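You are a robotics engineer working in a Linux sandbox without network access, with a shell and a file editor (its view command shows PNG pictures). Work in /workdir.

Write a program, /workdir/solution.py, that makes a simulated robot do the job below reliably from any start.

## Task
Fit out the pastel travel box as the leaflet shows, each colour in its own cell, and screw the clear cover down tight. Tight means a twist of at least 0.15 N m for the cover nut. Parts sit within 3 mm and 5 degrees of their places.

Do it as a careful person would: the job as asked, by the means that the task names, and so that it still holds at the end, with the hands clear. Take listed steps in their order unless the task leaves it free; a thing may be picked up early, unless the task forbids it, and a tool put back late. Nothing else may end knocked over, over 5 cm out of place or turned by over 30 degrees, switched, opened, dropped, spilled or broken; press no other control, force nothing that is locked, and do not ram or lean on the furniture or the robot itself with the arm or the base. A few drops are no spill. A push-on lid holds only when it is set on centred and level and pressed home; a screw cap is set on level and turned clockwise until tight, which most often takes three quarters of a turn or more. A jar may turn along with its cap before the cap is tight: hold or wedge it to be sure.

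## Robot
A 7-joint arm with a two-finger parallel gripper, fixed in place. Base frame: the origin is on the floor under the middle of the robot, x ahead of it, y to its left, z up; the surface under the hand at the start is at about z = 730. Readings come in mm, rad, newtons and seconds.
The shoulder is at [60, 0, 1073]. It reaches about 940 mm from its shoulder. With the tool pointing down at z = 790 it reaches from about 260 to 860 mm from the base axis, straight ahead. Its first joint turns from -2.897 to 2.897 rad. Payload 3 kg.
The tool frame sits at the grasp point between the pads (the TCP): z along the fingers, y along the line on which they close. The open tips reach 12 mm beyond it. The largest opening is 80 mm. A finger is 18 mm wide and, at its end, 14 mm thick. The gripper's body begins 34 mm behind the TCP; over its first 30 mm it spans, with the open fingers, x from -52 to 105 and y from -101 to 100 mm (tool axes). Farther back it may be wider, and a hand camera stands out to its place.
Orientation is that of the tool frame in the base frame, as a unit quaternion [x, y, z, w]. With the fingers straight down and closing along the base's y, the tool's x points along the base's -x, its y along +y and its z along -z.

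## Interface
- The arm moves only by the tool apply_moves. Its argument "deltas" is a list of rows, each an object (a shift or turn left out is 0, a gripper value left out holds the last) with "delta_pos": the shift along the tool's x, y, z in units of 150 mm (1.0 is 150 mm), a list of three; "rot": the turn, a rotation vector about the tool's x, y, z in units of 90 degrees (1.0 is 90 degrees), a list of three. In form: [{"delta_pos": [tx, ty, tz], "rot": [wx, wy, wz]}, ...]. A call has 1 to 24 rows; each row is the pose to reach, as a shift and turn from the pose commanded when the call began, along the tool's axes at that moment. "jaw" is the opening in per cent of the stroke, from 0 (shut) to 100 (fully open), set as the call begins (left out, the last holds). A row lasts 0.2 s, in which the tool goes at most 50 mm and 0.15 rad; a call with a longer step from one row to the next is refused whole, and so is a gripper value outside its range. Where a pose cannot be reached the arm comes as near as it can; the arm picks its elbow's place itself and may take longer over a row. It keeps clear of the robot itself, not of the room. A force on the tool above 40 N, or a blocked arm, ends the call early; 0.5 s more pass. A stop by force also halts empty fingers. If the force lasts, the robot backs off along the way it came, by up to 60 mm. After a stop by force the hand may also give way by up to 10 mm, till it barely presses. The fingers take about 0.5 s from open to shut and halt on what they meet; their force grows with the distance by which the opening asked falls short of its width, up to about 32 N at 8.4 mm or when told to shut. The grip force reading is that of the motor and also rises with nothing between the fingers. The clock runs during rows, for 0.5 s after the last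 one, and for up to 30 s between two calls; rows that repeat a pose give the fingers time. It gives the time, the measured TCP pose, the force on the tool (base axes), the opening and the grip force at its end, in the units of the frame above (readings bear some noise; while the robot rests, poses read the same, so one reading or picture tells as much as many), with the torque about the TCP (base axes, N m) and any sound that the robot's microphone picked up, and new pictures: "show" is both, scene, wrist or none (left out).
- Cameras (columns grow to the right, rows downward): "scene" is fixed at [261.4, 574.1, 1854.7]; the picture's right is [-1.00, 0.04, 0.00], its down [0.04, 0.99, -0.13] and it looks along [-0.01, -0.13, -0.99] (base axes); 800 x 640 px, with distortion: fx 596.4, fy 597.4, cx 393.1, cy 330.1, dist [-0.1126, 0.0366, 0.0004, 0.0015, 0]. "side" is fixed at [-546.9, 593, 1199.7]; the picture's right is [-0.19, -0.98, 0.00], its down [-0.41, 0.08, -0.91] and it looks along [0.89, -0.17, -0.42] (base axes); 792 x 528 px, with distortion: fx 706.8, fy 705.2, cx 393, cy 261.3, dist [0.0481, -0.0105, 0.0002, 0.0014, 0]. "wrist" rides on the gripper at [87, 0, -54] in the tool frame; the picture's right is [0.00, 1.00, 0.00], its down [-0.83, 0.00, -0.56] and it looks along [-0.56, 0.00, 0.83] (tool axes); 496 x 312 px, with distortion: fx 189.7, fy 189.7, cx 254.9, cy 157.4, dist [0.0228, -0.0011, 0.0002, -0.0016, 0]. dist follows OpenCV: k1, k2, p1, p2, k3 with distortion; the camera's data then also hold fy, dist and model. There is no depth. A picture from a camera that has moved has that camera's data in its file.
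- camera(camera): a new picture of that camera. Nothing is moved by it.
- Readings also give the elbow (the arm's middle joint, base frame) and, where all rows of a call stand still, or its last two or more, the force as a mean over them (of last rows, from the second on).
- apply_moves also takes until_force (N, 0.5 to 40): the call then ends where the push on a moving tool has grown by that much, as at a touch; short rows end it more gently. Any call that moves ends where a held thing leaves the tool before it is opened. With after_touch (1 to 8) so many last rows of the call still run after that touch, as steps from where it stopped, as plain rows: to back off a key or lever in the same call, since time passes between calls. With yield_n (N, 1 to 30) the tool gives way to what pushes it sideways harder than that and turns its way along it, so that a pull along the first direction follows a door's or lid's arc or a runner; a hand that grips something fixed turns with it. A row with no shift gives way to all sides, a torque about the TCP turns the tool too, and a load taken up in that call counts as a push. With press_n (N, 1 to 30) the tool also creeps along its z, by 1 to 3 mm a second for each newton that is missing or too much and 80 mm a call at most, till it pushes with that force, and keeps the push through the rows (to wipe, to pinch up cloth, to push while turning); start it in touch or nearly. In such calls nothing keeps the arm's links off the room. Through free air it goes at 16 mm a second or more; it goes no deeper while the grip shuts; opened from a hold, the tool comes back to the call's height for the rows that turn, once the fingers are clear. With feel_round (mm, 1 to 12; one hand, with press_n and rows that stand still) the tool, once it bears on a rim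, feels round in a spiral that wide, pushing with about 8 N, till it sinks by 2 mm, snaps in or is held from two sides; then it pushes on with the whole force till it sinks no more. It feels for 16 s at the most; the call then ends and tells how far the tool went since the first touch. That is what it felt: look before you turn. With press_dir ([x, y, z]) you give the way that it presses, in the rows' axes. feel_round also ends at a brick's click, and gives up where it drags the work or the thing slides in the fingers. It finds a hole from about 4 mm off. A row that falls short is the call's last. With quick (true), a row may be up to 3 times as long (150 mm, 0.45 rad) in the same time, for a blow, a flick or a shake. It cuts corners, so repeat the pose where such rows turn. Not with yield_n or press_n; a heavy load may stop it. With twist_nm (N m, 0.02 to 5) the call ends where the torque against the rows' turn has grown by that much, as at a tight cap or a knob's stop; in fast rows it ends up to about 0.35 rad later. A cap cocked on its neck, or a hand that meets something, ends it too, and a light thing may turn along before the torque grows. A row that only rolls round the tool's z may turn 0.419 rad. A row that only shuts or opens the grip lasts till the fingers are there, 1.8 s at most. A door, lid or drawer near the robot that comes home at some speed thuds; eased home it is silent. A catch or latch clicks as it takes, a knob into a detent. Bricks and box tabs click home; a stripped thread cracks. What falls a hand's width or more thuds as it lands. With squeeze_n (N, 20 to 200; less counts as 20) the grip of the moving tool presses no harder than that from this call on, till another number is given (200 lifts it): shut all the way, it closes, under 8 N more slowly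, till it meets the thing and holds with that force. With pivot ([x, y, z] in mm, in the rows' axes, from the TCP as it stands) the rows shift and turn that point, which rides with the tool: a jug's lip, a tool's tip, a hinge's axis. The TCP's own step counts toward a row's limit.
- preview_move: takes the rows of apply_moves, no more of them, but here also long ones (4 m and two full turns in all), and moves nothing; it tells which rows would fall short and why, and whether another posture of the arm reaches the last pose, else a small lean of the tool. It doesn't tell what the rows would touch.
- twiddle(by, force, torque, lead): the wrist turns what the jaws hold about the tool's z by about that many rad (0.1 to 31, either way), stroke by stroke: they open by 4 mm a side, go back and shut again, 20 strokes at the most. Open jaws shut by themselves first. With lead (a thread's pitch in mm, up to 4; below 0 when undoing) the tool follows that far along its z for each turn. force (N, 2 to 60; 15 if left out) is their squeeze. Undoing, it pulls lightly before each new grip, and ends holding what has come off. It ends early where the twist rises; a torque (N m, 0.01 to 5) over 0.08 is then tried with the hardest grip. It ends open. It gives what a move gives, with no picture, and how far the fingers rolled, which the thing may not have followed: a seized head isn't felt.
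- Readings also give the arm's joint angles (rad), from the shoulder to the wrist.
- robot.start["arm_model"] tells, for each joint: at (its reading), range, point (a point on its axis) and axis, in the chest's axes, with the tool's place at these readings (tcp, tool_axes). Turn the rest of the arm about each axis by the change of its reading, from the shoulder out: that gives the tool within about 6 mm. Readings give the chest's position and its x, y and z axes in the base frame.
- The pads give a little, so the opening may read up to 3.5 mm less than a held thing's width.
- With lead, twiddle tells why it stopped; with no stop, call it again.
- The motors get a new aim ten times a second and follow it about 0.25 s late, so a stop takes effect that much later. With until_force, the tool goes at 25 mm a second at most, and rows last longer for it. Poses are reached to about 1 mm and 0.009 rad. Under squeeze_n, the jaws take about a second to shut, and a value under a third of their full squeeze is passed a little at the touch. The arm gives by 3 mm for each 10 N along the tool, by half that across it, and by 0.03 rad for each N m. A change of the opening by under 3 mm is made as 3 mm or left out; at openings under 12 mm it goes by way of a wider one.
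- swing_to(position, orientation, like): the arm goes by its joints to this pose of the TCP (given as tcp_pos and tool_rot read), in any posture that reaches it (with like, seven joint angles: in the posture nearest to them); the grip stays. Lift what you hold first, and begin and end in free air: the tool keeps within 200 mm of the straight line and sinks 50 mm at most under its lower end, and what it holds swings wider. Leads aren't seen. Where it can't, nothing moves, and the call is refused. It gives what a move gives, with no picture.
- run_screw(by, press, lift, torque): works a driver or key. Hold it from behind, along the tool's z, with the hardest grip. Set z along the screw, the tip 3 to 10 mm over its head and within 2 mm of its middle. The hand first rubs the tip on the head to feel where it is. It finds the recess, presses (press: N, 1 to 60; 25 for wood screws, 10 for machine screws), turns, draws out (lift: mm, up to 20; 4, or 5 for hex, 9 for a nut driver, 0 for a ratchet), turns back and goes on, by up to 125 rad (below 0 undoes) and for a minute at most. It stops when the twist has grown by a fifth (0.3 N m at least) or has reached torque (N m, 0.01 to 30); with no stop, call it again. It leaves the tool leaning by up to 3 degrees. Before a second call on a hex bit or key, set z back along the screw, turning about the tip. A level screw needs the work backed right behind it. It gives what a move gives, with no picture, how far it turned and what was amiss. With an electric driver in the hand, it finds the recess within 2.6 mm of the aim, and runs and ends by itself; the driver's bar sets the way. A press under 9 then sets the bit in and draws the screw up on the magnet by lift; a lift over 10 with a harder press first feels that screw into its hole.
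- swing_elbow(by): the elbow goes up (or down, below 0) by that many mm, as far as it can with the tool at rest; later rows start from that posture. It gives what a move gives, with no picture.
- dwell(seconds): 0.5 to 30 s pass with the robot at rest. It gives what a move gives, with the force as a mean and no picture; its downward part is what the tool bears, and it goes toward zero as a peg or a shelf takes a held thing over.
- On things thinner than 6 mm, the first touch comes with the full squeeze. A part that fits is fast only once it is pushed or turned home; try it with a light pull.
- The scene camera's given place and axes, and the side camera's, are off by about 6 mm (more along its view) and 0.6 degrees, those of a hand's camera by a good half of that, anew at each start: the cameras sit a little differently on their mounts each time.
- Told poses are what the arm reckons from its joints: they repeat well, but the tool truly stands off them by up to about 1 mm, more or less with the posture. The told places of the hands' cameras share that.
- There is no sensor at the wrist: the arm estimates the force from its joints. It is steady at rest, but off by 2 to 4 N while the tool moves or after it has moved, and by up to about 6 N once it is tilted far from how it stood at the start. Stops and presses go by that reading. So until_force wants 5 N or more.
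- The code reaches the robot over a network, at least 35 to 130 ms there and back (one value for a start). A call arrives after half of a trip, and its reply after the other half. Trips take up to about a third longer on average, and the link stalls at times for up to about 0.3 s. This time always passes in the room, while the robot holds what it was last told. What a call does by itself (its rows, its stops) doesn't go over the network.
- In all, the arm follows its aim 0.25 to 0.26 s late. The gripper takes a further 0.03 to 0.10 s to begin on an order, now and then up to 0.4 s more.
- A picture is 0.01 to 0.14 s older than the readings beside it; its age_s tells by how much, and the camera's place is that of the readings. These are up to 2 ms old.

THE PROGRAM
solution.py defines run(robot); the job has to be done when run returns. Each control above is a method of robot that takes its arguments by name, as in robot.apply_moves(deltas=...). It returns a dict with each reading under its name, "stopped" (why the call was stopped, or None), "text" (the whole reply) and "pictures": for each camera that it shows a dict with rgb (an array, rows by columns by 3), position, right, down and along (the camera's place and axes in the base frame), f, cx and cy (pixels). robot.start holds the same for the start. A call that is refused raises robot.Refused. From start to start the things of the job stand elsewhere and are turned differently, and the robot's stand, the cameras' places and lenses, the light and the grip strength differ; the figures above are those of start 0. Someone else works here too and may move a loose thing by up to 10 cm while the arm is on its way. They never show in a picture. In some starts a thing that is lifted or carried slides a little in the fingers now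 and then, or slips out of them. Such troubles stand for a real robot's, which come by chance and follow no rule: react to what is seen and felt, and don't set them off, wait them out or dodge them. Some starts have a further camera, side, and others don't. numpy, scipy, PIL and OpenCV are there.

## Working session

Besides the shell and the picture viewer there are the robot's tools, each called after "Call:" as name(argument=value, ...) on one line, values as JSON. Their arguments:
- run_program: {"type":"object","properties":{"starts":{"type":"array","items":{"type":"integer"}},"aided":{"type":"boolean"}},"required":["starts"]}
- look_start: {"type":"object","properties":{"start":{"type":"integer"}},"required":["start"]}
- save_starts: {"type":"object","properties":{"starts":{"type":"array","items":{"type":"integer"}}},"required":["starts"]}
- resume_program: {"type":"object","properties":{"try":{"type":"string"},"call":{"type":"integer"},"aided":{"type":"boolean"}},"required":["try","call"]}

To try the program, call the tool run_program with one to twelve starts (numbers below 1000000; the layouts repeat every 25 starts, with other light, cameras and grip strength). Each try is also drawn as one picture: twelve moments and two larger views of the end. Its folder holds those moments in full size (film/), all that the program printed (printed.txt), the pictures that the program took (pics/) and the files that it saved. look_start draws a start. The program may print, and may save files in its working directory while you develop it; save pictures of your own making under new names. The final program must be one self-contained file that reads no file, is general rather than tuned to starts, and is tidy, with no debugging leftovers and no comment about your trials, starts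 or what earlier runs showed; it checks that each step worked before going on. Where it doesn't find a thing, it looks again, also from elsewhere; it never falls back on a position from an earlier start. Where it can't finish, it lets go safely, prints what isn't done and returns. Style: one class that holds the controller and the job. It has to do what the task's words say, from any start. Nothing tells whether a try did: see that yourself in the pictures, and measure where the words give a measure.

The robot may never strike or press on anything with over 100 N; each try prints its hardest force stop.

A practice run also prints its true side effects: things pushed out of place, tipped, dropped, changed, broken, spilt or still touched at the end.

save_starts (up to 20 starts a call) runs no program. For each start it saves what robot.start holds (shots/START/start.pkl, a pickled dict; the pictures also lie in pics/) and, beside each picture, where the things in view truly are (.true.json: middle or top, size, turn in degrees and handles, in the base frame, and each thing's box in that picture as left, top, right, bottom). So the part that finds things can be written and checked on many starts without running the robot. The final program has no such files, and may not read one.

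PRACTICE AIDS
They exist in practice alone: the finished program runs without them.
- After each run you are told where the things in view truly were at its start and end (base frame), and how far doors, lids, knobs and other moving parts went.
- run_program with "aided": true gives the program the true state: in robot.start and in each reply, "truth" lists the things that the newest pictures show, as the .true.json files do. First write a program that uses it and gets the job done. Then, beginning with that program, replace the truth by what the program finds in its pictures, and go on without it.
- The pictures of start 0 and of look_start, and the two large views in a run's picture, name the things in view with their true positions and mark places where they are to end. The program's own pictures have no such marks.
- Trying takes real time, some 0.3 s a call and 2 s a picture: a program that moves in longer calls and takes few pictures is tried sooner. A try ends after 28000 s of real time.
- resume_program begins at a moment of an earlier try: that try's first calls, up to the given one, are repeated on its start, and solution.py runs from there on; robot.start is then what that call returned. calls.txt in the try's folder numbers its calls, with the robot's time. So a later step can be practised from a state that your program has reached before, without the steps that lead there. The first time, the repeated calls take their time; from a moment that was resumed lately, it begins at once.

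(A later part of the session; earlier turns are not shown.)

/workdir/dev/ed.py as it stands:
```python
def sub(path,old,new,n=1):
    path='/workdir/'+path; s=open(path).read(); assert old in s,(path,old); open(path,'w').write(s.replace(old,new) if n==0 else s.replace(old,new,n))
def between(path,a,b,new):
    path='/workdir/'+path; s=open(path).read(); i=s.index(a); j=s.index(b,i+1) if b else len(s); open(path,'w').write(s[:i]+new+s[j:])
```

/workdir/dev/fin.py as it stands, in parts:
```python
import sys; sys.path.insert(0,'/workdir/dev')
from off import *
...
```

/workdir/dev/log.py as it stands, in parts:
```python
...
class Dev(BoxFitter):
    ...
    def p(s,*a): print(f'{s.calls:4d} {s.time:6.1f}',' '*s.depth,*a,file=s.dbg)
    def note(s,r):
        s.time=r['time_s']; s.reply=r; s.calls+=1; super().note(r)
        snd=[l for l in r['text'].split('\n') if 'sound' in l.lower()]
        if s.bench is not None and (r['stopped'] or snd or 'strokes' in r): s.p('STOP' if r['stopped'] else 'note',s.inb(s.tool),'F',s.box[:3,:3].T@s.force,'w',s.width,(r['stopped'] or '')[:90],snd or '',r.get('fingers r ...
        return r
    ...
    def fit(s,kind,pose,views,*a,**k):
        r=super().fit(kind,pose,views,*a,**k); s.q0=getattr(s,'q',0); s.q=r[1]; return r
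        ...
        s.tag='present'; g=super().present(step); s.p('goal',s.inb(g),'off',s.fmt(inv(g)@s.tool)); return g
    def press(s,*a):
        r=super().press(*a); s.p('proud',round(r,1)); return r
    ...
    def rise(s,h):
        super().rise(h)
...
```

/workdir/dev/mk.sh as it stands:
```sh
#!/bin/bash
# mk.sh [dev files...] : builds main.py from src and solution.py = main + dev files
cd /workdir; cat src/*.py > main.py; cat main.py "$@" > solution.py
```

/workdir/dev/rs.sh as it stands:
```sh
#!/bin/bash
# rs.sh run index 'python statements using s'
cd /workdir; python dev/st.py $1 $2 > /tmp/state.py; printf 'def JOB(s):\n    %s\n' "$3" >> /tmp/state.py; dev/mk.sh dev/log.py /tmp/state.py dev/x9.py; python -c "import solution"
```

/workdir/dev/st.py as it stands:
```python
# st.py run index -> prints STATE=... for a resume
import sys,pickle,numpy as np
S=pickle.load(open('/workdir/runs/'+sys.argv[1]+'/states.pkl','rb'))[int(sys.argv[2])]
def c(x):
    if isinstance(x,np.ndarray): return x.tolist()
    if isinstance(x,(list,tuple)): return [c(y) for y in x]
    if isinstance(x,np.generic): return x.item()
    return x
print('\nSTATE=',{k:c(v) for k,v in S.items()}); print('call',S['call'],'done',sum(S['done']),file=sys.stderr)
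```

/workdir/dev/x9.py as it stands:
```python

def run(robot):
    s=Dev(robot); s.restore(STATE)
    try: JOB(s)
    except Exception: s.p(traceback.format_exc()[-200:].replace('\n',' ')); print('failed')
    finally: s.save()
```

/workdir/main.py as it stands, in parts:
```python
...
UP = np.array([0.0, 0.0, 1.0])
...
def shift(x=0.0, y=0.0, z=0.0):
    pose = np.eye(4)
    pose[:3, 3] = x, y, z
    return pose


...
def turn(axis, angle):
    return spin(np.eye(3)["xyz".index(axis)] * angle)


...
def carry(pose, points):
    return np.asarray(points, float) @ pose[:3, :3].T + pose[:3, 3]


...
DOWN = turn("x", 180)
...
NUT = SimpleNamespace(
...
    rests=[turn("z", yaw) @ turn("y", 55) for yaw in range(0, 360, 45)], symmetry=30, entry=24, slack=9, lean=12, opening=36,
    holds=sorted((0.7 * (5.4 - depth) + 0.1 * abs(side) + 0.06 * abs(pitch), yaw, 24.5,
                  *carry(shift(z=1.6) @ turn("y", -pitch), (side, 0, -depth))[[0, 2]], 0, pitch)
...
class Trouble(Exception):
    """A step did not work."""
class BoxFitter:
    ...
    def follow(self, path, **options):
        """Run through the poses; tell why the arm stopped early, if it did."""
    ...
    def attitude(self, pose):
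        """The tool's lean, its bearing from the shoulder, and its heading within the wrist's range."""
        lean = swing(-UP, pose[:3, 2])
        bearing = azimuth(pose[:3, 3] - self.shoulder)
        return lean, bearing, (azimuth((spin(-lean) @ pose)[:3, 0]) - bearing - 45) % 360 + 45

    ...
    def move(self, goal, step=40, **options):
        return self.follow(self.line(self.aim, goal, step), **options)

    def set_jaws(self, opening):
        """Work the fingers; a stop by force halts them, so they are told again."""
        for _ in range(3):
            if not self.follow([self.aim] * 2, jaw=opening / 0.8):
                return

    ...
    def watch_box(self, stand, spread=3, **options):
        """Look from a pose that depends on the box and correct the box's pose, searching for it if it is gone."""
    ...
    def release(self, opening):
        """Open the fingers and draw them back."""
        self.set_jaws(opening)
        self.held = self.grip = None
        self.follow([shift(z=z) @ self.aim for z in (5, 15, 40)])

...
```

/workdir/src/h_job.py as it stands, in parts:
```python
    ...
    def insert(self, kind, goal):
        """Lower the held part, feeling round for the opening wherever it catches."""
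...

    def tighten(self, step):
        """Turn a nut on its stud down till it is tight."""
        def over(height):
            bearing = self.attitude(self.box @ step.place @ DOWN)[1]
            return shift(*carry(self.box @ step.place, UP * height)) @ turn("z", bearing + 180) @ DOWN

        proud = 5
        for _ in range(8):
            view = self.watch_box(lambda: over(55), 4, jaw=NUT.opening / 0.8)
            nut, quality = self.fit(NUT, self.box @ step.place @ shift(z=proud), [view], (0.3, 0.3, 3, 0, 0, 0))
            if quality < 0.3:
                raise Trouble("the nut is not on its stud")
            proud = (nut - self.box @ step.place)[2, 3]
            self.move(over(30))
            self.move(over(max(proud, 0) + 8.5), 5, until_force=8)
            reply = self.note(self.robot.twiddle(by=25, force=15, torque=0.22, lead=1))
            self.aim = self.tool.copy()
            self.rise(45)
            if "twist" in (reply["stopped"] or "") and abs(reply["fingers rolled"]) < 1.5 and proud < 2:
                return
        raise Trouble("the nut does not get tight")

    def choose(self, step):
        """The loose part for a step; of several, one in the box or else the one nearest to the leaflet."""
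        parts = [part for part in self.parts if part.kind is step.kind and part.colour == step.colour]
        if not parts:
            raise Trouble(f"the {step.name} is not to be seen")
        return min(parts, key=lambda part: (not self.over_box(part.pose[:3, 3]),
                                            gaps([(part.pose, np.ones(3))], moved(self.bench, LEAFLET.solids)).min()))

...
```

```bash
cd /workdir && cut -c1-200 $(ls -d runs/* | tail -1)/dbg.txt
```

```text
   0 1077.5  time_s: 1077.5
tcp_pos: [549.8, 72.2, 788.5]
tool_rot: [0.644, 0.765, -0.001, 0.001]
ft_force: [-0.6, -0.7, -0.4]
mean force: [-0.57, -0.61, -0.51]
moment: [-0.09, -0.19, 0.04]
width: 39.6
gripper_force: 0.1
joint angles: [0.735, 0.483, -0.508, 2.361, 0.592, 0.414, 1.127]
elbow: [242.9, 112.1, 1319.1]
chest position: [0.0, -0.0, 1073.2]
chest axes: [[1.0, 0.0, 0.0], [0.0, 1.0, 0.0], [0.0, 0.0, 1.0]]
fingers rolled: 1.92
strokes: 3
stopped: the twist at the wrist rose to the torque asked for
   1 1078.7  [-0.07, -0.06, 0.1] 28.0 23.3
   2 1079.8  1 0.7 0.28 [-0.2 -1.1 -0.2]
   3 1080.9  2 2.0 0.21 [-1.4  0.8  0.6]
   4 1082.1  3 2.7 0.21 [-0.1 -0.7 -0.3]
   5 1083.2  4 3.9 0.22 [-0.5 -0.1 -0.4]
   6 1084.4  5 4.9 0.29 [ 0.5 -1.2 -0.3]
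   7 1085.5  6 5.7 0.33 [ 0.1 -1.2 -0.2]
   8 1086.7  7 6.8 0.31 [ 0.2 -1.1 -0.8]
   9 1087.8  8 7.5 0.43 [-1.8 -0.5  0.1]
  10 1089.0  10 9.7 0.43 [-1.5 -0.8  1.3]
  11 1090.1  12 11.8 0.51 [ 0.1 -1.   0.6]
  12 1091.3  15 14.9 0.43 [ 0.2 -0.1  0.3]
  13 1092.4  18 17.8 0.28 [ 0.3 -0.9  0. ]
  14 1093.6  22 22.0 0.38 [ 0.9 -1.4  0.9]
  15 1094.7  26 25.9 0.27 [-0.2 -0.8  0.9]
  16 1095.9  20 20.1 0.19 [ 1.  -0.7 -0.1]
  17 1097.0  14 14.1 0.12 [-2.5  0.3  1.2]
  18 1098.2  8 8.7 -0.01 [-0.4  0.7  0. ]
  19 1099.3  0 0.4 -0.01 [-0.4  0.   0.4]
  20 1100.5  -6 -5.5 -0.06 [ 0.   0.  -0.7]
  21 1101.6  -12 -11.6 0.13 [-1.   0.2  0.2]
  22 1102.8  -18 -17.7 0.14 [0.3 0.9 0. ]
  27 1107.5  box [0] [0.1 -1.2 0.0 | 0.3 p0.0 r0.0] 0.53 0.5 
```

```bash
cd /workdir && cat > /tmp/job.py <<'E'

def JOB(s):
    s.aim=s.tool.copy()
    def sweep(name,ks):
        a=s.aim; o=[]; w=[]
        for k in ks:
            s.follow([a@turn("z",k)]*2); m=[]
            for _ in range(8): s.follow([s.aim]); m.append(s.reply["moment"][2])
            o.append(f"{k}:{np.mean(m):.2f}"); w.append(s.width)
        s.p(name,*o,'sd',round(np.std(m),2),'w',min(w),max(w))
    sweep('free',[0,3,6,9,6,3,0])
    s.set_jaws(0); sweep('tighten',[0,2,4,6,9,12,15,18,21,24,28,32,36,40]); s.set_jaws(36); sweep('open',[0])
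    s.set_jaws(0); sweep('again',[0,2,4,6,9,12,15,18]); s.set_jaws(36)
    s.set_jaws(0); sweep('undo',[0,-2,-4,-6,-9,-12,-15,-18,-24,-30,-38,-46,-54,-62,-70]); s.set_jaws(36); s.rise(45)
E
python dev/st.py 031_start18 19 > /tmp/state.py; cat /tmp/job.py >> /tmp/state.py; dev/mk.sh dev/log.py /tmp/state.py dev/x9.py
```

```text
call 555 done 19
```

Call:
resume_program(try="031_start18", call=591)

```text
start 18: the program ran to its end; ended at 1400 s after 413 calls; force stops 0; side effects: none; picture: runs/035_start18/film.png
truly, at the start (base frame, mm): pastel travel box middle [543.0, -72.0, 764.0], turned -90.0 degrees; short divider middle [642.0, 208.0, 747.0], turned 0.0 degrees; short divider middle [671.0, -23.0, 747.0], turned -90.0 degrees; short divider middle [672.0, -175.0, 747.0], turned -90.0 degrees; long divider middle [398.0, -73.0, 747.0], turned -90.0 degrees; long divider middle [434.0, -73.0, 747.0], turned -90.0 degrees; jumbo pastel middle [531.0, 221.0, 748.0], turned -90.0 degrees; jumbo pastel middle [505.0, 300.0, 748.0], turned 37.0 degrees; jumbo pastel middle [367.0, 147.0, 748.0], turned -90.0 degrees; jumbo pastel middle [399.0, 287.0, 748.0], turned 147.0 degrees; jumbo pastel middle [575.0, 297.0, 748.0], turned 101.0 degrees; jumbo pastel middle [653.0, 371.0, 739.0], turned -172.0 degrees; jumbo pastel middle [389.0, 465.0, 739.0], turned -91.0 degrees; jumbo pastel middle [591.0, 139.0, 748.0], turned -94.0 degrees; jumbo pastel middle [565.0, 422.0, 739.0], turned 87.0 degrees; jumbo pastel middle [653.0, 279.0, 748.0], turned -159.0 degrees
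truly, at the end (base frame, mm): pastel travel box middle [541.0, -72.0, 764.0], turned -90.0 degrees; short divider middle [551.0, -136.0, 755.0], turned 0.0 degrees; short divider middle [550.0, -8.0, 755.0], turned 0.0 degrees; short divider middle [551.0, -72.0, 755.0], turned 0.0 degrees; long divider middle [532.0, -72.0, 755.0], turned -90.0 degrees; long divider middle [570.0, -72.0, 755.0], turned -90.0 degrees; jumbo pastel middle [589.0, 24.0, 756.0], turned -90.0 degrees; jumbo pastel middle [588.0, -39.0, 756.0], turned -90.0 degrees; jumbo pastel middle [589.0, -105.0, 756.0], turned -90.0 degrees; jumbo pastel middle [589.0, -168.0, 756.0], turned 90.0 degrees; jumbo pastel middle [550.0, 23.0, 756.0], turned 91.0 degrees; jumbo pastel middle [551.0, -39.0, 756.0], turned 90.0 degrees; jumbo pastel middle [552.0, -105.0, 756.0], turned -90.0 degrees; jumbo pastel middle [552.0, -169.0, 756.0], turned -90.0 degrees; jumbo pastel middle [513.0, 24.0, 756.0], turned 90.0 degrees; jumbo pastel middle [513.0, -40.0, 756.0], turned 90.0 degrees
```

```bash
cd /workdir && cut -c1-250 $(ls -d runs/* | tail -1)/dbg.txt
```

```text
  63 1126.0  free 0:0.03 3:-0.02 6:-0.01 9:0.12 6:0.13 3:0.18 0:0.15 sd 0.01 w 39.6 39.6
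 190 1224.5  tighten 0:0.25 2:0.26 4:0.33 6:0.34 9:0.31 12:0.36 15:0.25 18:0.26 21:0.17 24:0.20 28:0.22 32:0.09 36:0.01 40:-0.05 sd 0.03 w 23.3 25.0
 200 1232.3  open 0:-0.01 sd 0.0 w 35.8 35.8
 273 1289.3  again 0:-0.05 2:-0.14 4:-0.06 6:-0.11 9:-0.04 12:0.04 15:0.28 18:0.42 sd 0.04 w 23.3 24.7
 410 1395.5  undo 0:0.43 -2:0.30 -4:0.11 -6:0.09 -9:0.10 -12:0.15 -15:0.16 -18:0.10 -24:0.14 -30:0.08 -38:0.13 -46:0.15 -54:0.10 -62:0.17 -70:0.15 sd 0.01 w 23.3 23.5
```

```bash
cd /workdir && cat > /tmp/e.py <<'E'
import sys; sys.path.insert(0,'/workdir/dev')
from ed import *
between('src/h_job.py','    def tighten','    def choose','''    def wrench(self):
        """Turn a nut with the hardest grip; tell whether it stands so fast that its flats force the fingers apart.

        That takes about twice the twist that counts as tight, and shows more clearly than the arm's torque does.
        """
        self.set_jaws(0)
        narrowest = self.width
        for _ in range(28):
            self.follow([self.aim @ turn("z", 5)])
            narrowest = min(narrowest, self.width)
            if self.width > narrowest + 1:
                return True
        return False

    def tighten(self, step):
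        """Run a nut down its stud, then turn it tight."""
        def over(height):
            bearing = self.attitude(self.box @ step.place @ DOWN)[1]
            return shift(*carry(self.box @ step.place, UP * height)) @ turn("z", bearing + 225) @ DOWN

        proud, snug = 5, False
        for _ in range(12):
            view = self.watch_box(lambda: over(55), 4, jaw=NUT.opening / 0.8)
            nut, quality = self.fit(NUT, self.box @ step.place @ shift(z=proud), [view], (0.3, 0.3, 3, 0, 0, 0))
            if quality < 0.3:
                raise Trouble("the nut is not on its stud")
            proud = max(0, (nut - self.box @ step.place)[2, 3])
            self.move(over(30))
            self.move(over(proud + 8.5), 5, until_force=8)
            if snug and proud < 2.5:
                tight, snug = self.wrench(), False
            else:
                angle = -4 if snug else min(2 * np.pi * proud + 2, 25)
                stopped = self.note(self.robot.twiddle(by=angle, force=15, lead=np.sign(angle)))["stopped"]
                tight, snug = False, angle > 0 and ("twist" in (stopped or "") or proud < 1)
                self.aim = self.tool.copy()
            self.release(NUT.opening)
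            self.rise(5)
            if tight:
                return
        raise Trouble("the nut does not get tight")

''')
sub('dev/log.py','    def press(s','''    def wrench(s):
        s.ws=[]; r=super().wrench(); s.p('wrench',r,*s.ws,'j7',round(s.joints[6],1)); return r
    def press(s''')
sub('dev/log.py',"s.calls+=1; super().note(r)","s.calls+=1; super().note(r); getattr(s,'ws',[]).append(s.width)")
E
python /tmp/e.py; dev/rs.sh 031_start18 18 'globals().update(ATTEMPTS=2); [s.persist(s.install,t) for t in s.steps[18:]]'
```

```text
call 510 done 18
```

Call:
resume_program(try="031_start18", call=510)

```text
start 18: the program ran to its end; ended at 1119 s after 119 calls; force stops 0; side effects: none; picture: runs/036_start18/film.png
truly, at the start (base frame, mm): pastel travel box middle [543.0, -72.0, 764.0], turned -90.0 degrees; short divider middle [642.0, 208.0, 747.0], turned 0.0 degrees; short divider middle [671.0, -23.0, 747.0], turned -90.0 degrees; short divider middle [672.0, -175.0, 747.0], turned -90.0 degrees; long divider middle [398.0, -73.0, 747.0], turned -90.0 degrees; long divider middle [434.0, -73.0, 747.0], turned -90.0 degrees; jumbo pastel middle [531.0, 221.0, 748.0], turned -90.0 degrees; jumbo pastel middle [505.0, 300.0, 748.0], turned 37.0 degrees; jumbo pastel middle [367.0, 147.0, 748.0], turned -90.0 degrees; jumbo pastel middle [399.0, 287.0, 748.0], turned 147.0 degrees; jumbo pastel middle [575.0, 297.0, 748.0], turned 101.0 degrees; jumbo pastel middle [653.0, 371.0, 739.0], turned -172.0 degrees; jumbo pastel middle [389.0, 465.0, 739.0], turned -91.0 degrees; jumbo pastel middle [591.0, 139.0, 748.0], turned -94.0 degrees; jumbo pastel middle [565.0, 422.0, 739.0], turned 87.0 degrees; jumbo pastel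 middle [653.0, 279.0, 748.0], turned -159.0 degrees
truly, at the end (base frame, mm): pastel travel box middle [541.0, -77.0, 764.0], turned -90.0 degrees; short divider middle [550.0, -141.0, 755.0], turned 0.0 degrees; short divider middle [551.0, -13.0, 755.0], turned 0.0 degrees; short divider middle [551.0, -77.0, 755.0], turned 0.0 degrees; long divider middle [532.0, -77.0, 755.0], turned -90.0 degrees; long divider middle [570.0, -77.0, 755.0], turned -90.0 degrees; jumbo pastel middle [590.0, 17.0, 756.0], turned -90.0 degrees; jumbo pastel middle [589.0, -45.0, 756.0], turned -90.0 degrees; jumbo pastel middle [589.0, -111.0, 756.0], turned -90.0 degrees; jumbo pastel middle [588.0, -174.0, 756.0], turned 89.0 degrees; jumbo pastel middle [551.0, 18.0, 756.0], turned 91.0 degrees; jumbo pastel middle [551.0, -44.0, 756.0], turned 90.0 degrees; jumbo pastel middle [551.0, -110.0, 756.0], turned -91.0 degrees; jumbo pastel middle [551.0, -174.0, 756.0], turned -91.0 degrees; jumbo pastel middle [513.0, 19.0, 756.0], turned 90.0 degrees; jumbo pastel middle [514.0, -45.0, 756.0], turned 89.0 degrees
```

```bash
cd /workdir && grep -v "locate\|grip\|take" $(ls -d runs/* | tail -1)/dbg.txt | cut -c13-200 | sed 's/F \[.*\] w/w/'
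```

```text
 == 18 nut real 0
   box [2] [0.4 -0.3 0.0 | -0.0 p0.0 r0.0] 0.63 0.61 
   box [3] [-0.0 0.2 0.0 | 0.0 p0.0 r0.0] 0.59 0.55 
   goal [144.5 -0.9 48.6 | -80.0 p-0.5 r-0.0] off [0.2 0.1 -20.2 | 0.0 p0.1 r-0.1]
   STOP [144.1 -1.2 55.0 | -80.1 p-0.6 r0.1] w 24.2 stopped in row 5: the force on the tool changed by as much as was asked; the commanded pos  
   box [4] [0.3 -0.3 0.0 | -0.1 p0.0 r0.0] 0.58 0.51 
   note [145.2 -2.4 53.5 | 109.6 p-0.7 r-0.2] w 37.4   18.85
   box [5] [0.9 -0.8 0.0 | -0.4 p0.0 r0.0] 0.57 0.49 
   note [144.9 -2.9 51.3 | 110.4 p-0.2 r-0.9] w 37.4   18.85
   box [6] [0.8 -0.9 0.0 | -0.4 p0.0 r0.0] 0.56 0.48 
   STOP [143.8 0.2 50.4 | -103.1 p-0.2 r0.0] w 37.2 it turns too hard, or the strokes slip, at about 0.42 N m  0.628
   box [7] [-0.4 -0.2 0.0 | -0.0 p0.0 r0.0] 0.6 0.56 
   wrench True 24.5 24.7 25.0 25.0 24.7 24.2 23.5 23.3 23.8 24.2 24.7 j7 -0.1
   box [8] [0.4 -0.2 0.0 | -0.1 p0.0 r0.0] 0.55 0.55 
   inspect 8 [-0.2 0.0 -0.3 | -0.4 p-0.0 r-0.0] 0.63
 == 19 nut real 154
   box [11] [-0.4 0.6 0.0 | 0.0 p0.0 r0.0] 0.61 0.59 
   box [12] [0.1 -0.0 0.0 | 0.0 p0.0 r0.0] 0.57 0.51 
   goal [-143.6 -0.5 49.2 | -80.0 p-0.5 r-0.0] off [0.3 0.1 -20.3 | -0.0 p0.1 r0.2]
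   STOP [-143.6 -0.2 55.3 | -80.0 p-0.6 r-0.2] w 25.0 stopped in row 6: the force on the tool changed by as much as was asked; the commanded pos  
   box [13] [0.1 -0.2 0.0 | 0.1 p0.0 r0.0] 0.53 0.5 
   note [-143.7 -0.9 53.3 | 132.8 p-0.4 r-0.2] w 39.6   19.024
   box [14] [1.3 -0.4 0.0 | 0.1 p0.0 r0.0] 0.54 0.53 
   note [-142.4 -2.5 49.7 | 132.2 p-0.1 r-0.0] w 38.4   19.024
   box [15] [0.6 -0.5 0.0 | 0.1 p0.0 r0.0] 0.56 0.54 
   STOP [-143.1 -0.9 49.7 | -44.2 p-0.3 r0.0] w 38.4 it turns too hard, or the strokes slip, at about 0.58 N m  1.763
   box [16] [0.2 0.3 0.0 | -0.1 p0.0 r0.0] 0.56 0.52 
   wrench True 24.0 23.3 23.5 24.0 24.5 j7 -0.6
   box [17] [-0.0 0.1 0.0 | -0.1 p0.0 r0.0] 0.54 0.51 
   inspect 17 [0.3 -0.2 -0.3 | -0.1 p0.0 r-0.0] 0.63
```

```bash
cd /workdir && wc -l src/*.py && cat src/a_geometry.py src/b_constants.py src/c_motion.py
```

```text
  169 src/a_geometry.py
  101 src/b_constants.py
  160 src/c_motion.py
  163 src/d_vision.py
  107 src/e_box.py
  178 src/f_parts.py
  270 src/g_hands.py
  218 src/h_job.py
 1366 total
"""Fit out the pastel travel box and screw its clear cover down.

Lengths are in mm and angles in degrees. Poses are 4 x 4 matrices in the base frame.
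The box's own frame has its origin under the middle of the body, x along it and the handle at -y.
The bench's frame lies on the middle of the mat, with the leaflet at +y.
A solid is a pair of a pose and half sizes.
"""
from itertools import product
from types import SimpleNamespace

import cv2
import numpy as np
from numpy.linalg import inv, norm
from scipy.ndimage import maximum_filter
from scipy.optimize import linear_sum_assignment
from scipy.spatial.transform import Rotation

UP = np.array([0.0, 0.0, 1.0])
CORNERS = np.array(list(product((-1, 1), repeat=3)), float)
CELL = 2  # mm per pixel of a plan


def shift(x=0.0, y=0.0, z=0.0):
    pose = np.eye(4)
    pose[:3, 3] = x, y, z
    return pose


def spin(vector):
    """The pose that turns by a rotation vector given in degrees."""
    pose = np.eye(4)
    pose[:3, :3] = cv2.Rodrigues(np.radians(np.asarray(vector, float)))[0]
    return pose


def turn(axis, angle):
    return spin(np.eye(3)["xyz".index(axis)] * angle)


def nudge(step):
    return shift(*step[:3]) @ spin(step[3:6])


def rotation_of(pose):
    return Rotation.from_matrix(pose[:3, :3]).as_rotvec(degrees=True)


def carry(pose, points):
    return np.asarray(points, float) @ pose[:3, :3].T + pose[:3, 3]


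def unit(vectors):
    return vectors / (norm(vectors, axis=-1, keepdims=True) + 1e-12)


def wrap(angle, period=360):
    return (angle + period / 2) % period - period / 2


def azimuth(vector):
    return np.degrees(np.arctan2(vector[1], vector[0]))


def angle_between(a, b):
    return np.degrees(np.arctan2(norm(np.cross(a, b)), np.dot(a, b)))


def swing(a, b):
    """The shortest rotation vector that takes direction a to direction b."""
    return unit(np.cross(a, b)) * angle_between(a, b)


def uprighting(pose):
    """The quarter turns about a pose's x that bring its z nearest to upright."""
    return turn("x", 90 * round(np.arctan2(-pose[2, 1], pose[2, 2]) / (np.pi / 2)))


def block(xs, ys, zs, pose=np.eye(4)):
    bounds = np.array([xs, ys, zs], float)
    return pose @ shift(*bounds.mean(1)), np.ptp(bounds, axis=1) / 2


def moved(pose, solids):
    return [(pose @ place, half) for place, half in solids]


def gaps(first, second):
    """For each pair of solids, their widest separation along any axis; below 0 they overlap."""
    (pose_a, half_a), (pose_b, half_b) = ([np.array(column) for column in zip(*s)] for s in (first, second))
    axes_a, axes_b = np.broadcast_arrays(pose_a[:, None, :3, :3].swapaxes(2, 3),
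                                         pose_b[None, :, :3, :3].swapaxes(2, 3))
    crossed = np.cross(axes_a[:, :, :, None], axes_b[:, :, None]).reshape(len(first), len(second), 9, 3)
    axes = np.concatenate([axes_a, axes_b, unit(crossed + 1e-6 * UP)], 2)
    apart = abs(axes @ (pose_a[:, None, :3, 3:] - pose_b[None, :, :3, 3:]))
    apart -= abs(axes @ axes_a.swapaxes(2, 3)) @ half_a[:, None, :, None]
    apart -= abs(axes @ axes_b.swapaxes(2, 3)) @ half_b[None, :, :, None]
    return apart.max((2, 3))


def hidden(eye, points, solids):
    """Which points lie behind or inside one of the solids, seen from the eye."""
    blocked = np.zeros(points.shape[:-1], bool)
    for pose, half in solids:
        origin = (eye - pose[:3, 3]) @ pose[:3, :3]
        slope = 1 / ((points - eye) @ pose[:3, :3] + 1e-9)
        middle, extent = -origin * slope, (half - 0.3) * abs(slope)
        enter, leave = (middle - extent).max(-1), (middle + extent).min(-1)
        blocked |= (enter < leave) & (enter < 1) & (leave > 0)
    return blocked


def taps(image, yaw, xs, ys):
    """Copies of a plan, each shifted to bring one point of a turned grid onto the origin."""
    points = np.rint(carry(turn("z", yaw), [(x, y, 0) for x in xs for y in ys])[:, :2] / CELL).astype(int)
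    rim = abs(points).max()
    padded, (height, width) = np.pad(image, rim), image.shape
    return np.array([padded[y:y + height, x:x + width] for x, y in points + rim])


def rectangle(half_x, half_y):
    return [(half_x, -half_y), (half_x, half_y), (-half_x, half_y), (-half_x, -half_y)]


def circle(radius, sides=24):
    angles = np.arange(sides) * 2 * np.pi / sides
    return radius * np.c_[np.cos(angles), np.sin(angles)]


def prism(outline, low, high, cap, pose=np.eye(4)):
    """Samples along the convex edges of a prism with an anticlockwise outline.

    Each holds a point, the edge's direction, the vectors across its two faces and their normals.
    Short edges are sampled more densely, so that they count too.
    """
    def steps(length):
        count = max(1, round(np.sqrt(length * 2.5) - 1))
        return (np.arange(count) + 0.5) / count * length

    corners, rise, samples = np.c_[outline, np.zeros(len(outline))], UP * (high - low), []
    for before, here, after in zip(np.roll(corners, 1, 0), corners, np.roll(corners, -1, 0)):
        arriving, leaving = unit(here - before), unit(after - here)
        out = np.cross(leaving, UP)
        for step in steps(norm(after - here)):
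            samples.append([here + leaving * step + UP * high, leaving, -out * cap, -rise, UP, out])
            samples.append([here + leaving * step + UP * low, leaving, -out * cap, rise, -UP, out])
        if np.cross(arriving, leaving)[2] > 0:
            samples += [[here + UP * (low + step), UP, before - here, after - here, np.cross(arriving, UP), out]
                        for step in steps(high - low)]
    samples = np.array(samples) @ pose[:3, :3].T
    samples[:, 0] += pose[:3, 3]
    return samples


def marking(outline, pose):
    """Samples along the border of a flat shape."""
    samples = prism(outline, 0, 0, 100, pose)
    samples = samples[samples[:, 4] @ pose[:3, 2] > 0.5]
    samples[:, 5] = -samples[:, 4]
    return samples


def notched(half_x, half_y, places, depth):
    """One long side of an outline, from -x to +x, with notches 5 mm wide."""
    side = [(-half_x, half_y)]
    for x in places:
        side += [(x - 2.5, half_y), (x - 2.5, half_y + depth), (x + 2.5, half_y + depth), (x + 2.5, half_y)]
    return side + [(half_x, half_y)]


def outward(limit, step):
    return [0] + [sign * value for value in range(step, limit + 1, step) for sign in (1, -1)]


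def holding(top, depths, sides, offsets=(0,), rolls=(0,), pitch=30):
    """The ways to pinch a thing from above, each with its cost, the plainest first.

    A side is a yaw, the width across it and a cost. The first depth and offset are the best.
    """
    return sorted((cost + 0.4 * (depths[0] - depth) + 0.02 * abs(offset - offsets[0]) + 0.06 * np.hypot(roll, tilt),
                   yaw, width, offset, top - depth, roll, tilt)
                  for depth, (yaw, width, cost), offset, roll, tilt
                  in product(depths, sides, offsets, rolls, outward(pitch, 10)))


DOWN = turn("x", 180)
TIP = 12
ATTEMPTS = 6
TABLE_Z, MAT_X, MAT_STEP = 730, 420, 8.3
FLOOR, DIVIDER_TOP, RIM, STUD_X = 9, 25, 30, 144
SHORT_SLOTS, LONG_SLOTS = (-64, 0, 64), (19, -19)
# In the leaflet's order; log ratios of red to green, of green to blue, and of brightness to the ground's.
SHADES = dict(yellow=(0.12, 1.3, 0.55), orange=(0.55, 0.96, 0.55), red=(1.21, 0.04, 0.42), pink=(0.39, -0.21, 0.55),
              green=(-0.7, 0.79, 0.2), teal=(-1.27, -0.04, 0.18), blue=(-0.52, -0.75, 0.3), purple=(0.55, -0.9, 0.2),
              white=(0, -0.03, 0.55), grey=(0, -0.09, 0.08), brown=(0.37, 0.27, -0.1), black=(0, -0.1, -0.8))

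WARM, BRIGHT = np.array([1.0, 0.0, -1.0]), np.ones(3)
WELL = notched(126, 55, SHORT_SLOTS, 5) + [(y, -x) for x, y in notched(55, 126, (-19, 19), 5)[1:-1]]
WELL += [(-x, -y) for x, y in WELL]
BOX = SimpleNamespace(
    tone=WARM,
    edges=np.concatenate([prism(rectangle(160, 67), 0, RIM, 12), prism(WELL, FLOOR, RIM, 12)]),
    solids=[block((-160, 160), (-67, 67), (0, FLOOR)),
            block((-160, 160), (55, 67), (0, RIM)), block((-160, 160), (-67, -55), (0, RIM)),
            block((126, 160), (-67, 67), (0, RIM)), block((-160, -126), (-67, 67), (0, RIM)),
            block((141, 147), (-3, 3), (RIM, 50)), block((-147, -141), (-3, 3), (RIM, 50)),
            block((-52, 52), (-88, -67), (8, 22))])
BOARD = shift(-21, 152.4, 6) @ turn("x", 60) @ shift(0, 150, 0)
LEAFLET = SimpleNamespace(
    tone=BRIGHT,
    edges=marking(rectangle(211.5, 150), BOARD),
    solids=[block((-212, 212), (-152, 152), (-6, 0), BOARD), block((-170, 130), (163, 323), (0, 12))])
MAT = SimpleNamespace(
    tone=None,
    edges=prism(rectangle(MAT_X, 275), -MAT_STEP, 0, 100, shift(y=75)),
    solids=[block((-MAT_X - 2, MAT_X + 2), (-200, 350), (-50, 0)), block((-900, 900), (-400, 600), (-50, -MAT_STEP))])
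HOLDERS = [block((x - 7, x + 7), (y - 11, y + 11), (0, 6))
           for x, y in [*product((-246, -155, -94, -3, 59, 150), [118]), *product((-101, 101), (-119, -155))]]

# entry: how far over its place a part is clear of the box; slack: how high it may stop and still be in.
DIVIDER = dict(tone=WARM, hue=(0.135, 0.24), levels=[9], rise=4, rests=[turn("x", angle) for angle in (0, 90, -90)],
               symmetry=180, entry=29, slack=2.5, lean=22, opening=14)
FACES = [(0, 4, 0), (180, 4, 0)]
SHORT = SimpleNamespace(
    name="short divider", half=np.array([59, 2, 8]), yaw_step=4, **DIVIDER,
    holds=holding(8, (9, 7, 5, 3), FACES, outward(50, 10) + [55, -55], outward(27, 3)),
    edges=prism([(-59, -8), (59, -8)] + notched(59, 8, (-19, 19), -8)[::-1], -2, 2, 16, turn("x", 90)))
LONG = SimpleNamespace(
    name="long divider", half=np.array([130, 2, 8]), yaw_step=2, **DIVIDER,
    holds=holding(8, (9, 7, 5), FACES, (46, 38, 30, 20, 0, -30, 80, -80), outward(27, 3), 20),
    edges=prism(notched(130, -8, SHORT_SLOTS, 8) + [(130, 8), (-130, 8)], -2, 2, 16, turn("x", 90)))
FLAT_HOLDS = holding(2, (5, 3), [(0, 16, 0), (180, 16, 0)], outward(50, 10), outward(9, 3))
PASTEL = SimpleNamespace(
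    name="pastel", half=np.array([25, 9.5, 9.5]), tone=None, levels=[17, 9], rise=8, yaw_step=10,
    rests=[turn("x", 22), turn("x", -22), turn("y", 12), turn("y", -12)], symmetry=180, entry=30, lean=22, opening=28,
    holds=holding(9.5, (7, 5, 3), [(0, 19, 0), (180, 19, 0), (90, 50, 1), (270, 50, 1)], outward(8, 8), outward(12, 6)),
    edges=prism(rectangle(22.3, 6.8), -6.8, 6.8, 18), rounding=2.7)
NUT = SimpleNamespace(
    name="nut", half=np.array([12.2, 12.2, 7]), tone=None, hue=(0.2, 0.8), levels=[9], rise=4, yaw_step=180,
    rests=[turn("z", yaw) @ turn("y", 55) for yaw in range(0, 360, 45)], symmetry=30, entry=24, slack=9, lean=12, opening=36,
    holds=sorted((0.7 * (5.4 - depth) + 0.1 * abs(side) + 0.06 * abs(pitch), yaw, 24.5,
                  *carry(shift(z=1.6) @ turn("y", -pitch), (side, 0, -depth))[[0, 2]], 0, pitch)
                 for depth, side, yaw, pitch in product((5.4, 3.2, 1), outward(4, 2), range(0, 360, 10), outward(90, 10))),
    edges=np.concatenate([prism(circle(12.1), -3, 6.3, 20), marking(circle(3.4, 12), shift(z=6.3))]))
KNOB = prism(circle(10.4), 11, 21.8, 20)
COVER = SimpleNamespace(
    name="cover", half=np.array([160, 67, 2]), tone=None, levels=[4], rise=2, yaw_step=2,
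    rests=[], symmetry=180, entry=28, slack=2.5, lean=12, opening=36,
    holds=holding(22, [15], [(yaw, 21, abs(yaw % 180 - 82) / 20) for yaw in range(7, 360, 15)], pitch=20),
    edges=np.concatenate([KNOB[KNOB[:, 0, 2] > 11.1]] + [marking(circle(radius, 14), shift(x, 0, 2))
                                                        for x in (-STUD_X, STUD_X) for radius in (3.3, 7)]))
DIVIDERS, KINDS = (SHORT, LONG), (LONG, SHORT, COVER, PASTEL, NUT)
for _kind in KINDS:
    _kind.solids = [(np.eye(4), _kind.half)] + [block((-11, 11), (-11, 11), (2, 24))] * (_kind is COVER)


def leaflet_steps():
    """The parts in the leaflet's order, each with its place in the box."""
    steps = [(SHORT, None, shift(x, 0, FLOOR + 8) @ turn("z", 90)) for x in SHORT_SLOTS]
    steps += [(LONG, None, shift(0, y, FLOOR + 8)) for y in LONG_SLOTS]
    steps += [(PASTEL, colour, shift(x, y, FLOOR + 9.5))
              for colour, (y, x) in zip(SHADES, product((38, 0, -38), (-96, -32, 32, 96)))]
    steps += [(COVER, None, shift(z=RIM + 2))] + [(NUT, None, shift(x, 0, RIM + 11)) for x in (STUD_X, -STUD_X)]
    return [SimpleNamespace(kind=kind, colour=colour, name=f"{colour or ''} {kind.name}".strip(), place=place, done=False)
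            for kind, colour, place in steps]


class Trouble(Exception):
    """A step did not work."""


class BoxFitter:
    """Drives the arm, finds the parts with the cameras and does the job."""

    def __init__(self, robot):
        self.robot = robot
        chest = shift(*robot.start["chest position"])
        chest[:3, :3] = np.transpose(robot.start["chest axes"])
        self.shoulder = carry(chest, robot.start["arm_model"]["point"][1])
        self.random = np.random.default_rng(0)
        self.lens, self.white = np.eye(4), np.ones(3)
        self.box = self.bench = None
        self.steps, self.parts, self.failed_grasps = leaflet_steps(), [], []
        self.held = self.grip = None
        self.note(robot.start)
        self.aim = self.tool.copy()

    # ---- the arm ----

    def note(self, reply):
        self.tool = shift(*reply["tcp_pos"])
        self.tool[:3, :3] = Rotation.from_quat(reply["tool_rot"]).as_matrix()
        self.width, self.force = reply["width"], np.array(reply["ft_force"])
        self.joints = np.array(reply["joint angles"])
        return reply

    def stands_at(self, pose, distance, angle):
        error = inv(pose) @ self.tool
        return norm(error[:3, 3]) < distance and norm(rotation_of(error)) < angle

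    def follow(self, path, **options):
        """Run through the poses; tell why the arm stopped early, if it did."""
        for first in range(0, len(path), 24):
            rows = path[first:first + 24]
            steps = [inv(self.aim) @ pose for pose in rows]
            deltas = [{"delta_pos": list(step[:3, 3] / 150), "rot": list(rotation_of(step) / 90)} for step in steps]
            stopped = self.note(self.robot.apply_moves(deltas=deltas, **options))["stopped"]
            if stopped or not self.stands_at(rows[-1], 8, 4):
                line = [a + (b - a) * t for a, b in zip([self.aim] + rows, rows) for t in np.linspace(0, 1, 41)]
                self.aim = min(line, key=lambda pose: norm((pose - self.tool) * (20, 20, 20, 1)))
                self.aim[:3, :3] = Rotation.from_matrix(self.aim[:3, :3]).as_matrix()
                if not self.stands_at(self.aim, 3, 2):
                    self.aim = self.tool.copy()
                return stopped or "the arm fell short"
            self.aim = rows[-1]
        return None

    def attitude(self, pose):
        """The tool's lean, its bearing from the shoulder, and its heading within the wrist's range."""
        lean = swing(-UP, pose[:3, 2])
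        bearing = azimuth(pose[:3, 3] - self.shoulder)
        return lean, bearing, (azimuth((spin(-lean) @ pose)[:3, 0]) - bearing - 45) % 360 + 45

    def line(self, start, end, step=40):
        """Rows along a straight line that turn the wrist the way round that it can go."""
        (lean_a, bearing_a, heading_a), (lean_b, bearing_b, heading_b) = self.attitude(start), self.attitude(end)
        yaw = heading_b - heading_a + wrap(bearing_b - bearing_a)
        way = end[:3, 3] - start[:3, 3]
        count = int(max(norm(way) / step, np.hypot(abs(yaw) * 1.05, norm(lean_b - lean_a) * 1.2) / 7.5)) + 1
        return [shift(*(start[:3, 3] + way * t)) @ spin(lean_a + (lean_b - lean_a) * t)
                @ turn("z", bearing_a + heading_a + yaw * t) @ DOWN for t in np.arange(1, count + 1) / count]

    def move(self, goal, step=40, **options):
        return self.follow(self.line(self.aim, goal, step), **options)

    def set_jaws(self, opening):
        """Work the fingers; a stop by force halts them, so they are told again."""
        for _ in range(3):
            if not self.follow([self.aim] * 2, jaw=opening / 0.8):
                return

    def reaches(self, pose):
        wrist = pose[:3, 3] - 207 * pose[:3, 2] - self.shoulder
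        stretch = np.hypot(wrist @ pose[:3, 2], norm(wrist @ pose[:3, :2]) - 88)
        return stretch < 700 and norm((pose[:3, 3] - self.shoulder)[:2]) > 270 and 72 < self.attitude(pose)[2] < 378

    def hand(self, opening):
        """The solids of the hand in the tool's frame: finger tips, finger roots, body, camera, wrist."""
        inner = opening / 2
        fingers = [block((-9, 9), (side * inner, side * (inner + thickness)), span)
                   for thickness, span in ((14, (-12, 12)), (26, (-36, -12))) for side in (1, -1)]
        return fingers + [block((-19, 19), (-94, 94), (-60, -34)), block((-24, 24), (-101, 101), (-66, -41)),
                          block((-30, 30), (-98, 98), (-100, -66)), block((-52, 0), (-17, 17), (-85, -39)),
                          block((20, 106), (-15, 15), (-110, -40)), block((-55, 55), (-55, 55), (-290, -100))]

    def tip_height(self, pose, opening):
        """How far over the mat the lowest corner of the fingers is."""
        corners = [carry(finger, CORNERS * half) for finger, half in moved(pose, self.hand(opening)[:2])]
        return np.min(corners, (0, 1))[2] - self.bench[2, 3]

    def contents(self):
        """The solids of the box and of the parts fitted so far, in the box's frame."""
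        return BOX.solids + [solid for step in self.steps if step.done for solid in moved(step.place, step.kind.solids)]

    def fixtures(self):
        return moved(self.bench, LEAFLET.solids) + moved(self.box, self.contents())

    def scenery(self, spared=None):
        """All that can hide a thing."""
        return self.fixtures() + [solid for part in self.parts if part is not self.held and part is not spared
                                  for solid in moved(part.pose, part.kind.solids)]

    def obstacles(self, spared=None):
        return self.scenery(spared) + moved(self.bench, MAT.solids + HOLDERS)

    def room(self, poses, opening, obstacles):
        """The empty hand's least gap to the obstacles; that of its body counts for less than that of the tips."""
        hand = self.hand(opening)
        least = np.min([gaps(moved(pose, hand), obstacles).min(1) for pose in poses], 0)
        return min(least[:2].min(), least[2:].min() - 1.5)

    def clearance(self, poses, obstacles):
        """The least gap between the hand, with what it holds, and the obstacles."""
        hand = self.hand(self.width) + (moved(self.grip, self.held.kind.solids) if self.held else [])
        return min(gaps(moved(pose, hand), obstacles).min() for pose in poses)

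    def travel(self, goal, **options):
        """Go to a pose in free air: directly, or else higher up and along the lane in front of the leaflet."""
        def lifted(pose, height, lane=np.inf):
            x, y, z = carry(inv(self.bench), pose[:3, 3])
            return shift(*(self.bench[:3, :3] @ [0, min(y, lane) - y, max(z, height) - z])) @ pose

        routes = [[]] + [[lifted(self.aim, z), lifted(goal, z)] for z in (75, 110)]
        routes += [[lifted(self.aim, z, 130), lifted(self.aim, z, y), lifted(goal, z, y), lifted(goal, z, 130)]
                   for z, y in ((110, 50), (110, -10), (170, -50))]
        obstacles = self.obstacles()
        wanted = min(14, self.clearance([self.aim, goal], obstacles) - 1)
        best, widest = None, -np.inf
        for route in routes:
            stops = [self.aim] + route + [goal]
            path = [row for a, b in zip(stops, stops[1:]) for row in self.line(a, b)]
            gap = self.clearance(path, obstacles)
            if gap > widest:
                best, widest = path, gap
            if gap >= wanted:
                break
        if widest < min(0, self.clearance([self.aim], obstacles) - 1):
            raise Trouble("there is no free way for the hand")
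        stopped = self.follow(best + [goal], **options)
        if stopped:
            raise Trouble(f"the way was cut short ({stopped})")
        self.settle(goal)

    def settle(self, goal):
        """Keep the elbow up, and the arm's aim where the tool is."""
        if abs(self.joints[2]) > 0.5:
            self.note(self.robot.swing_elbow(by=200))
        if not self.stands_at(goal, 1.1, 0.55):
            try:
                self.note(self.robot.swing_to(position=list(goal[:3, 3]), like=list(self.joints),
                                              orientation=list(Rotation.from_matrix(goal[:3, :3]).as_quat())))
            except self.robot.Refused:
                self.aim = self.tool.copy()

    def rise(self, height):
        """Go straight up, then turn the wrist away from the end of its range."""
        self.follow([shift(z=z) @ self.aim for z in np.linspace(0, height, int(height / 15) + 2)[1:]])
        roll = np.degrees(np.clip(self.joints[6], -2.6, 1) - self.joints[6])
        if roll:
            self.follow([self.aim @ turn("z", roll * t / 10) for t in range(1, 11)])
```

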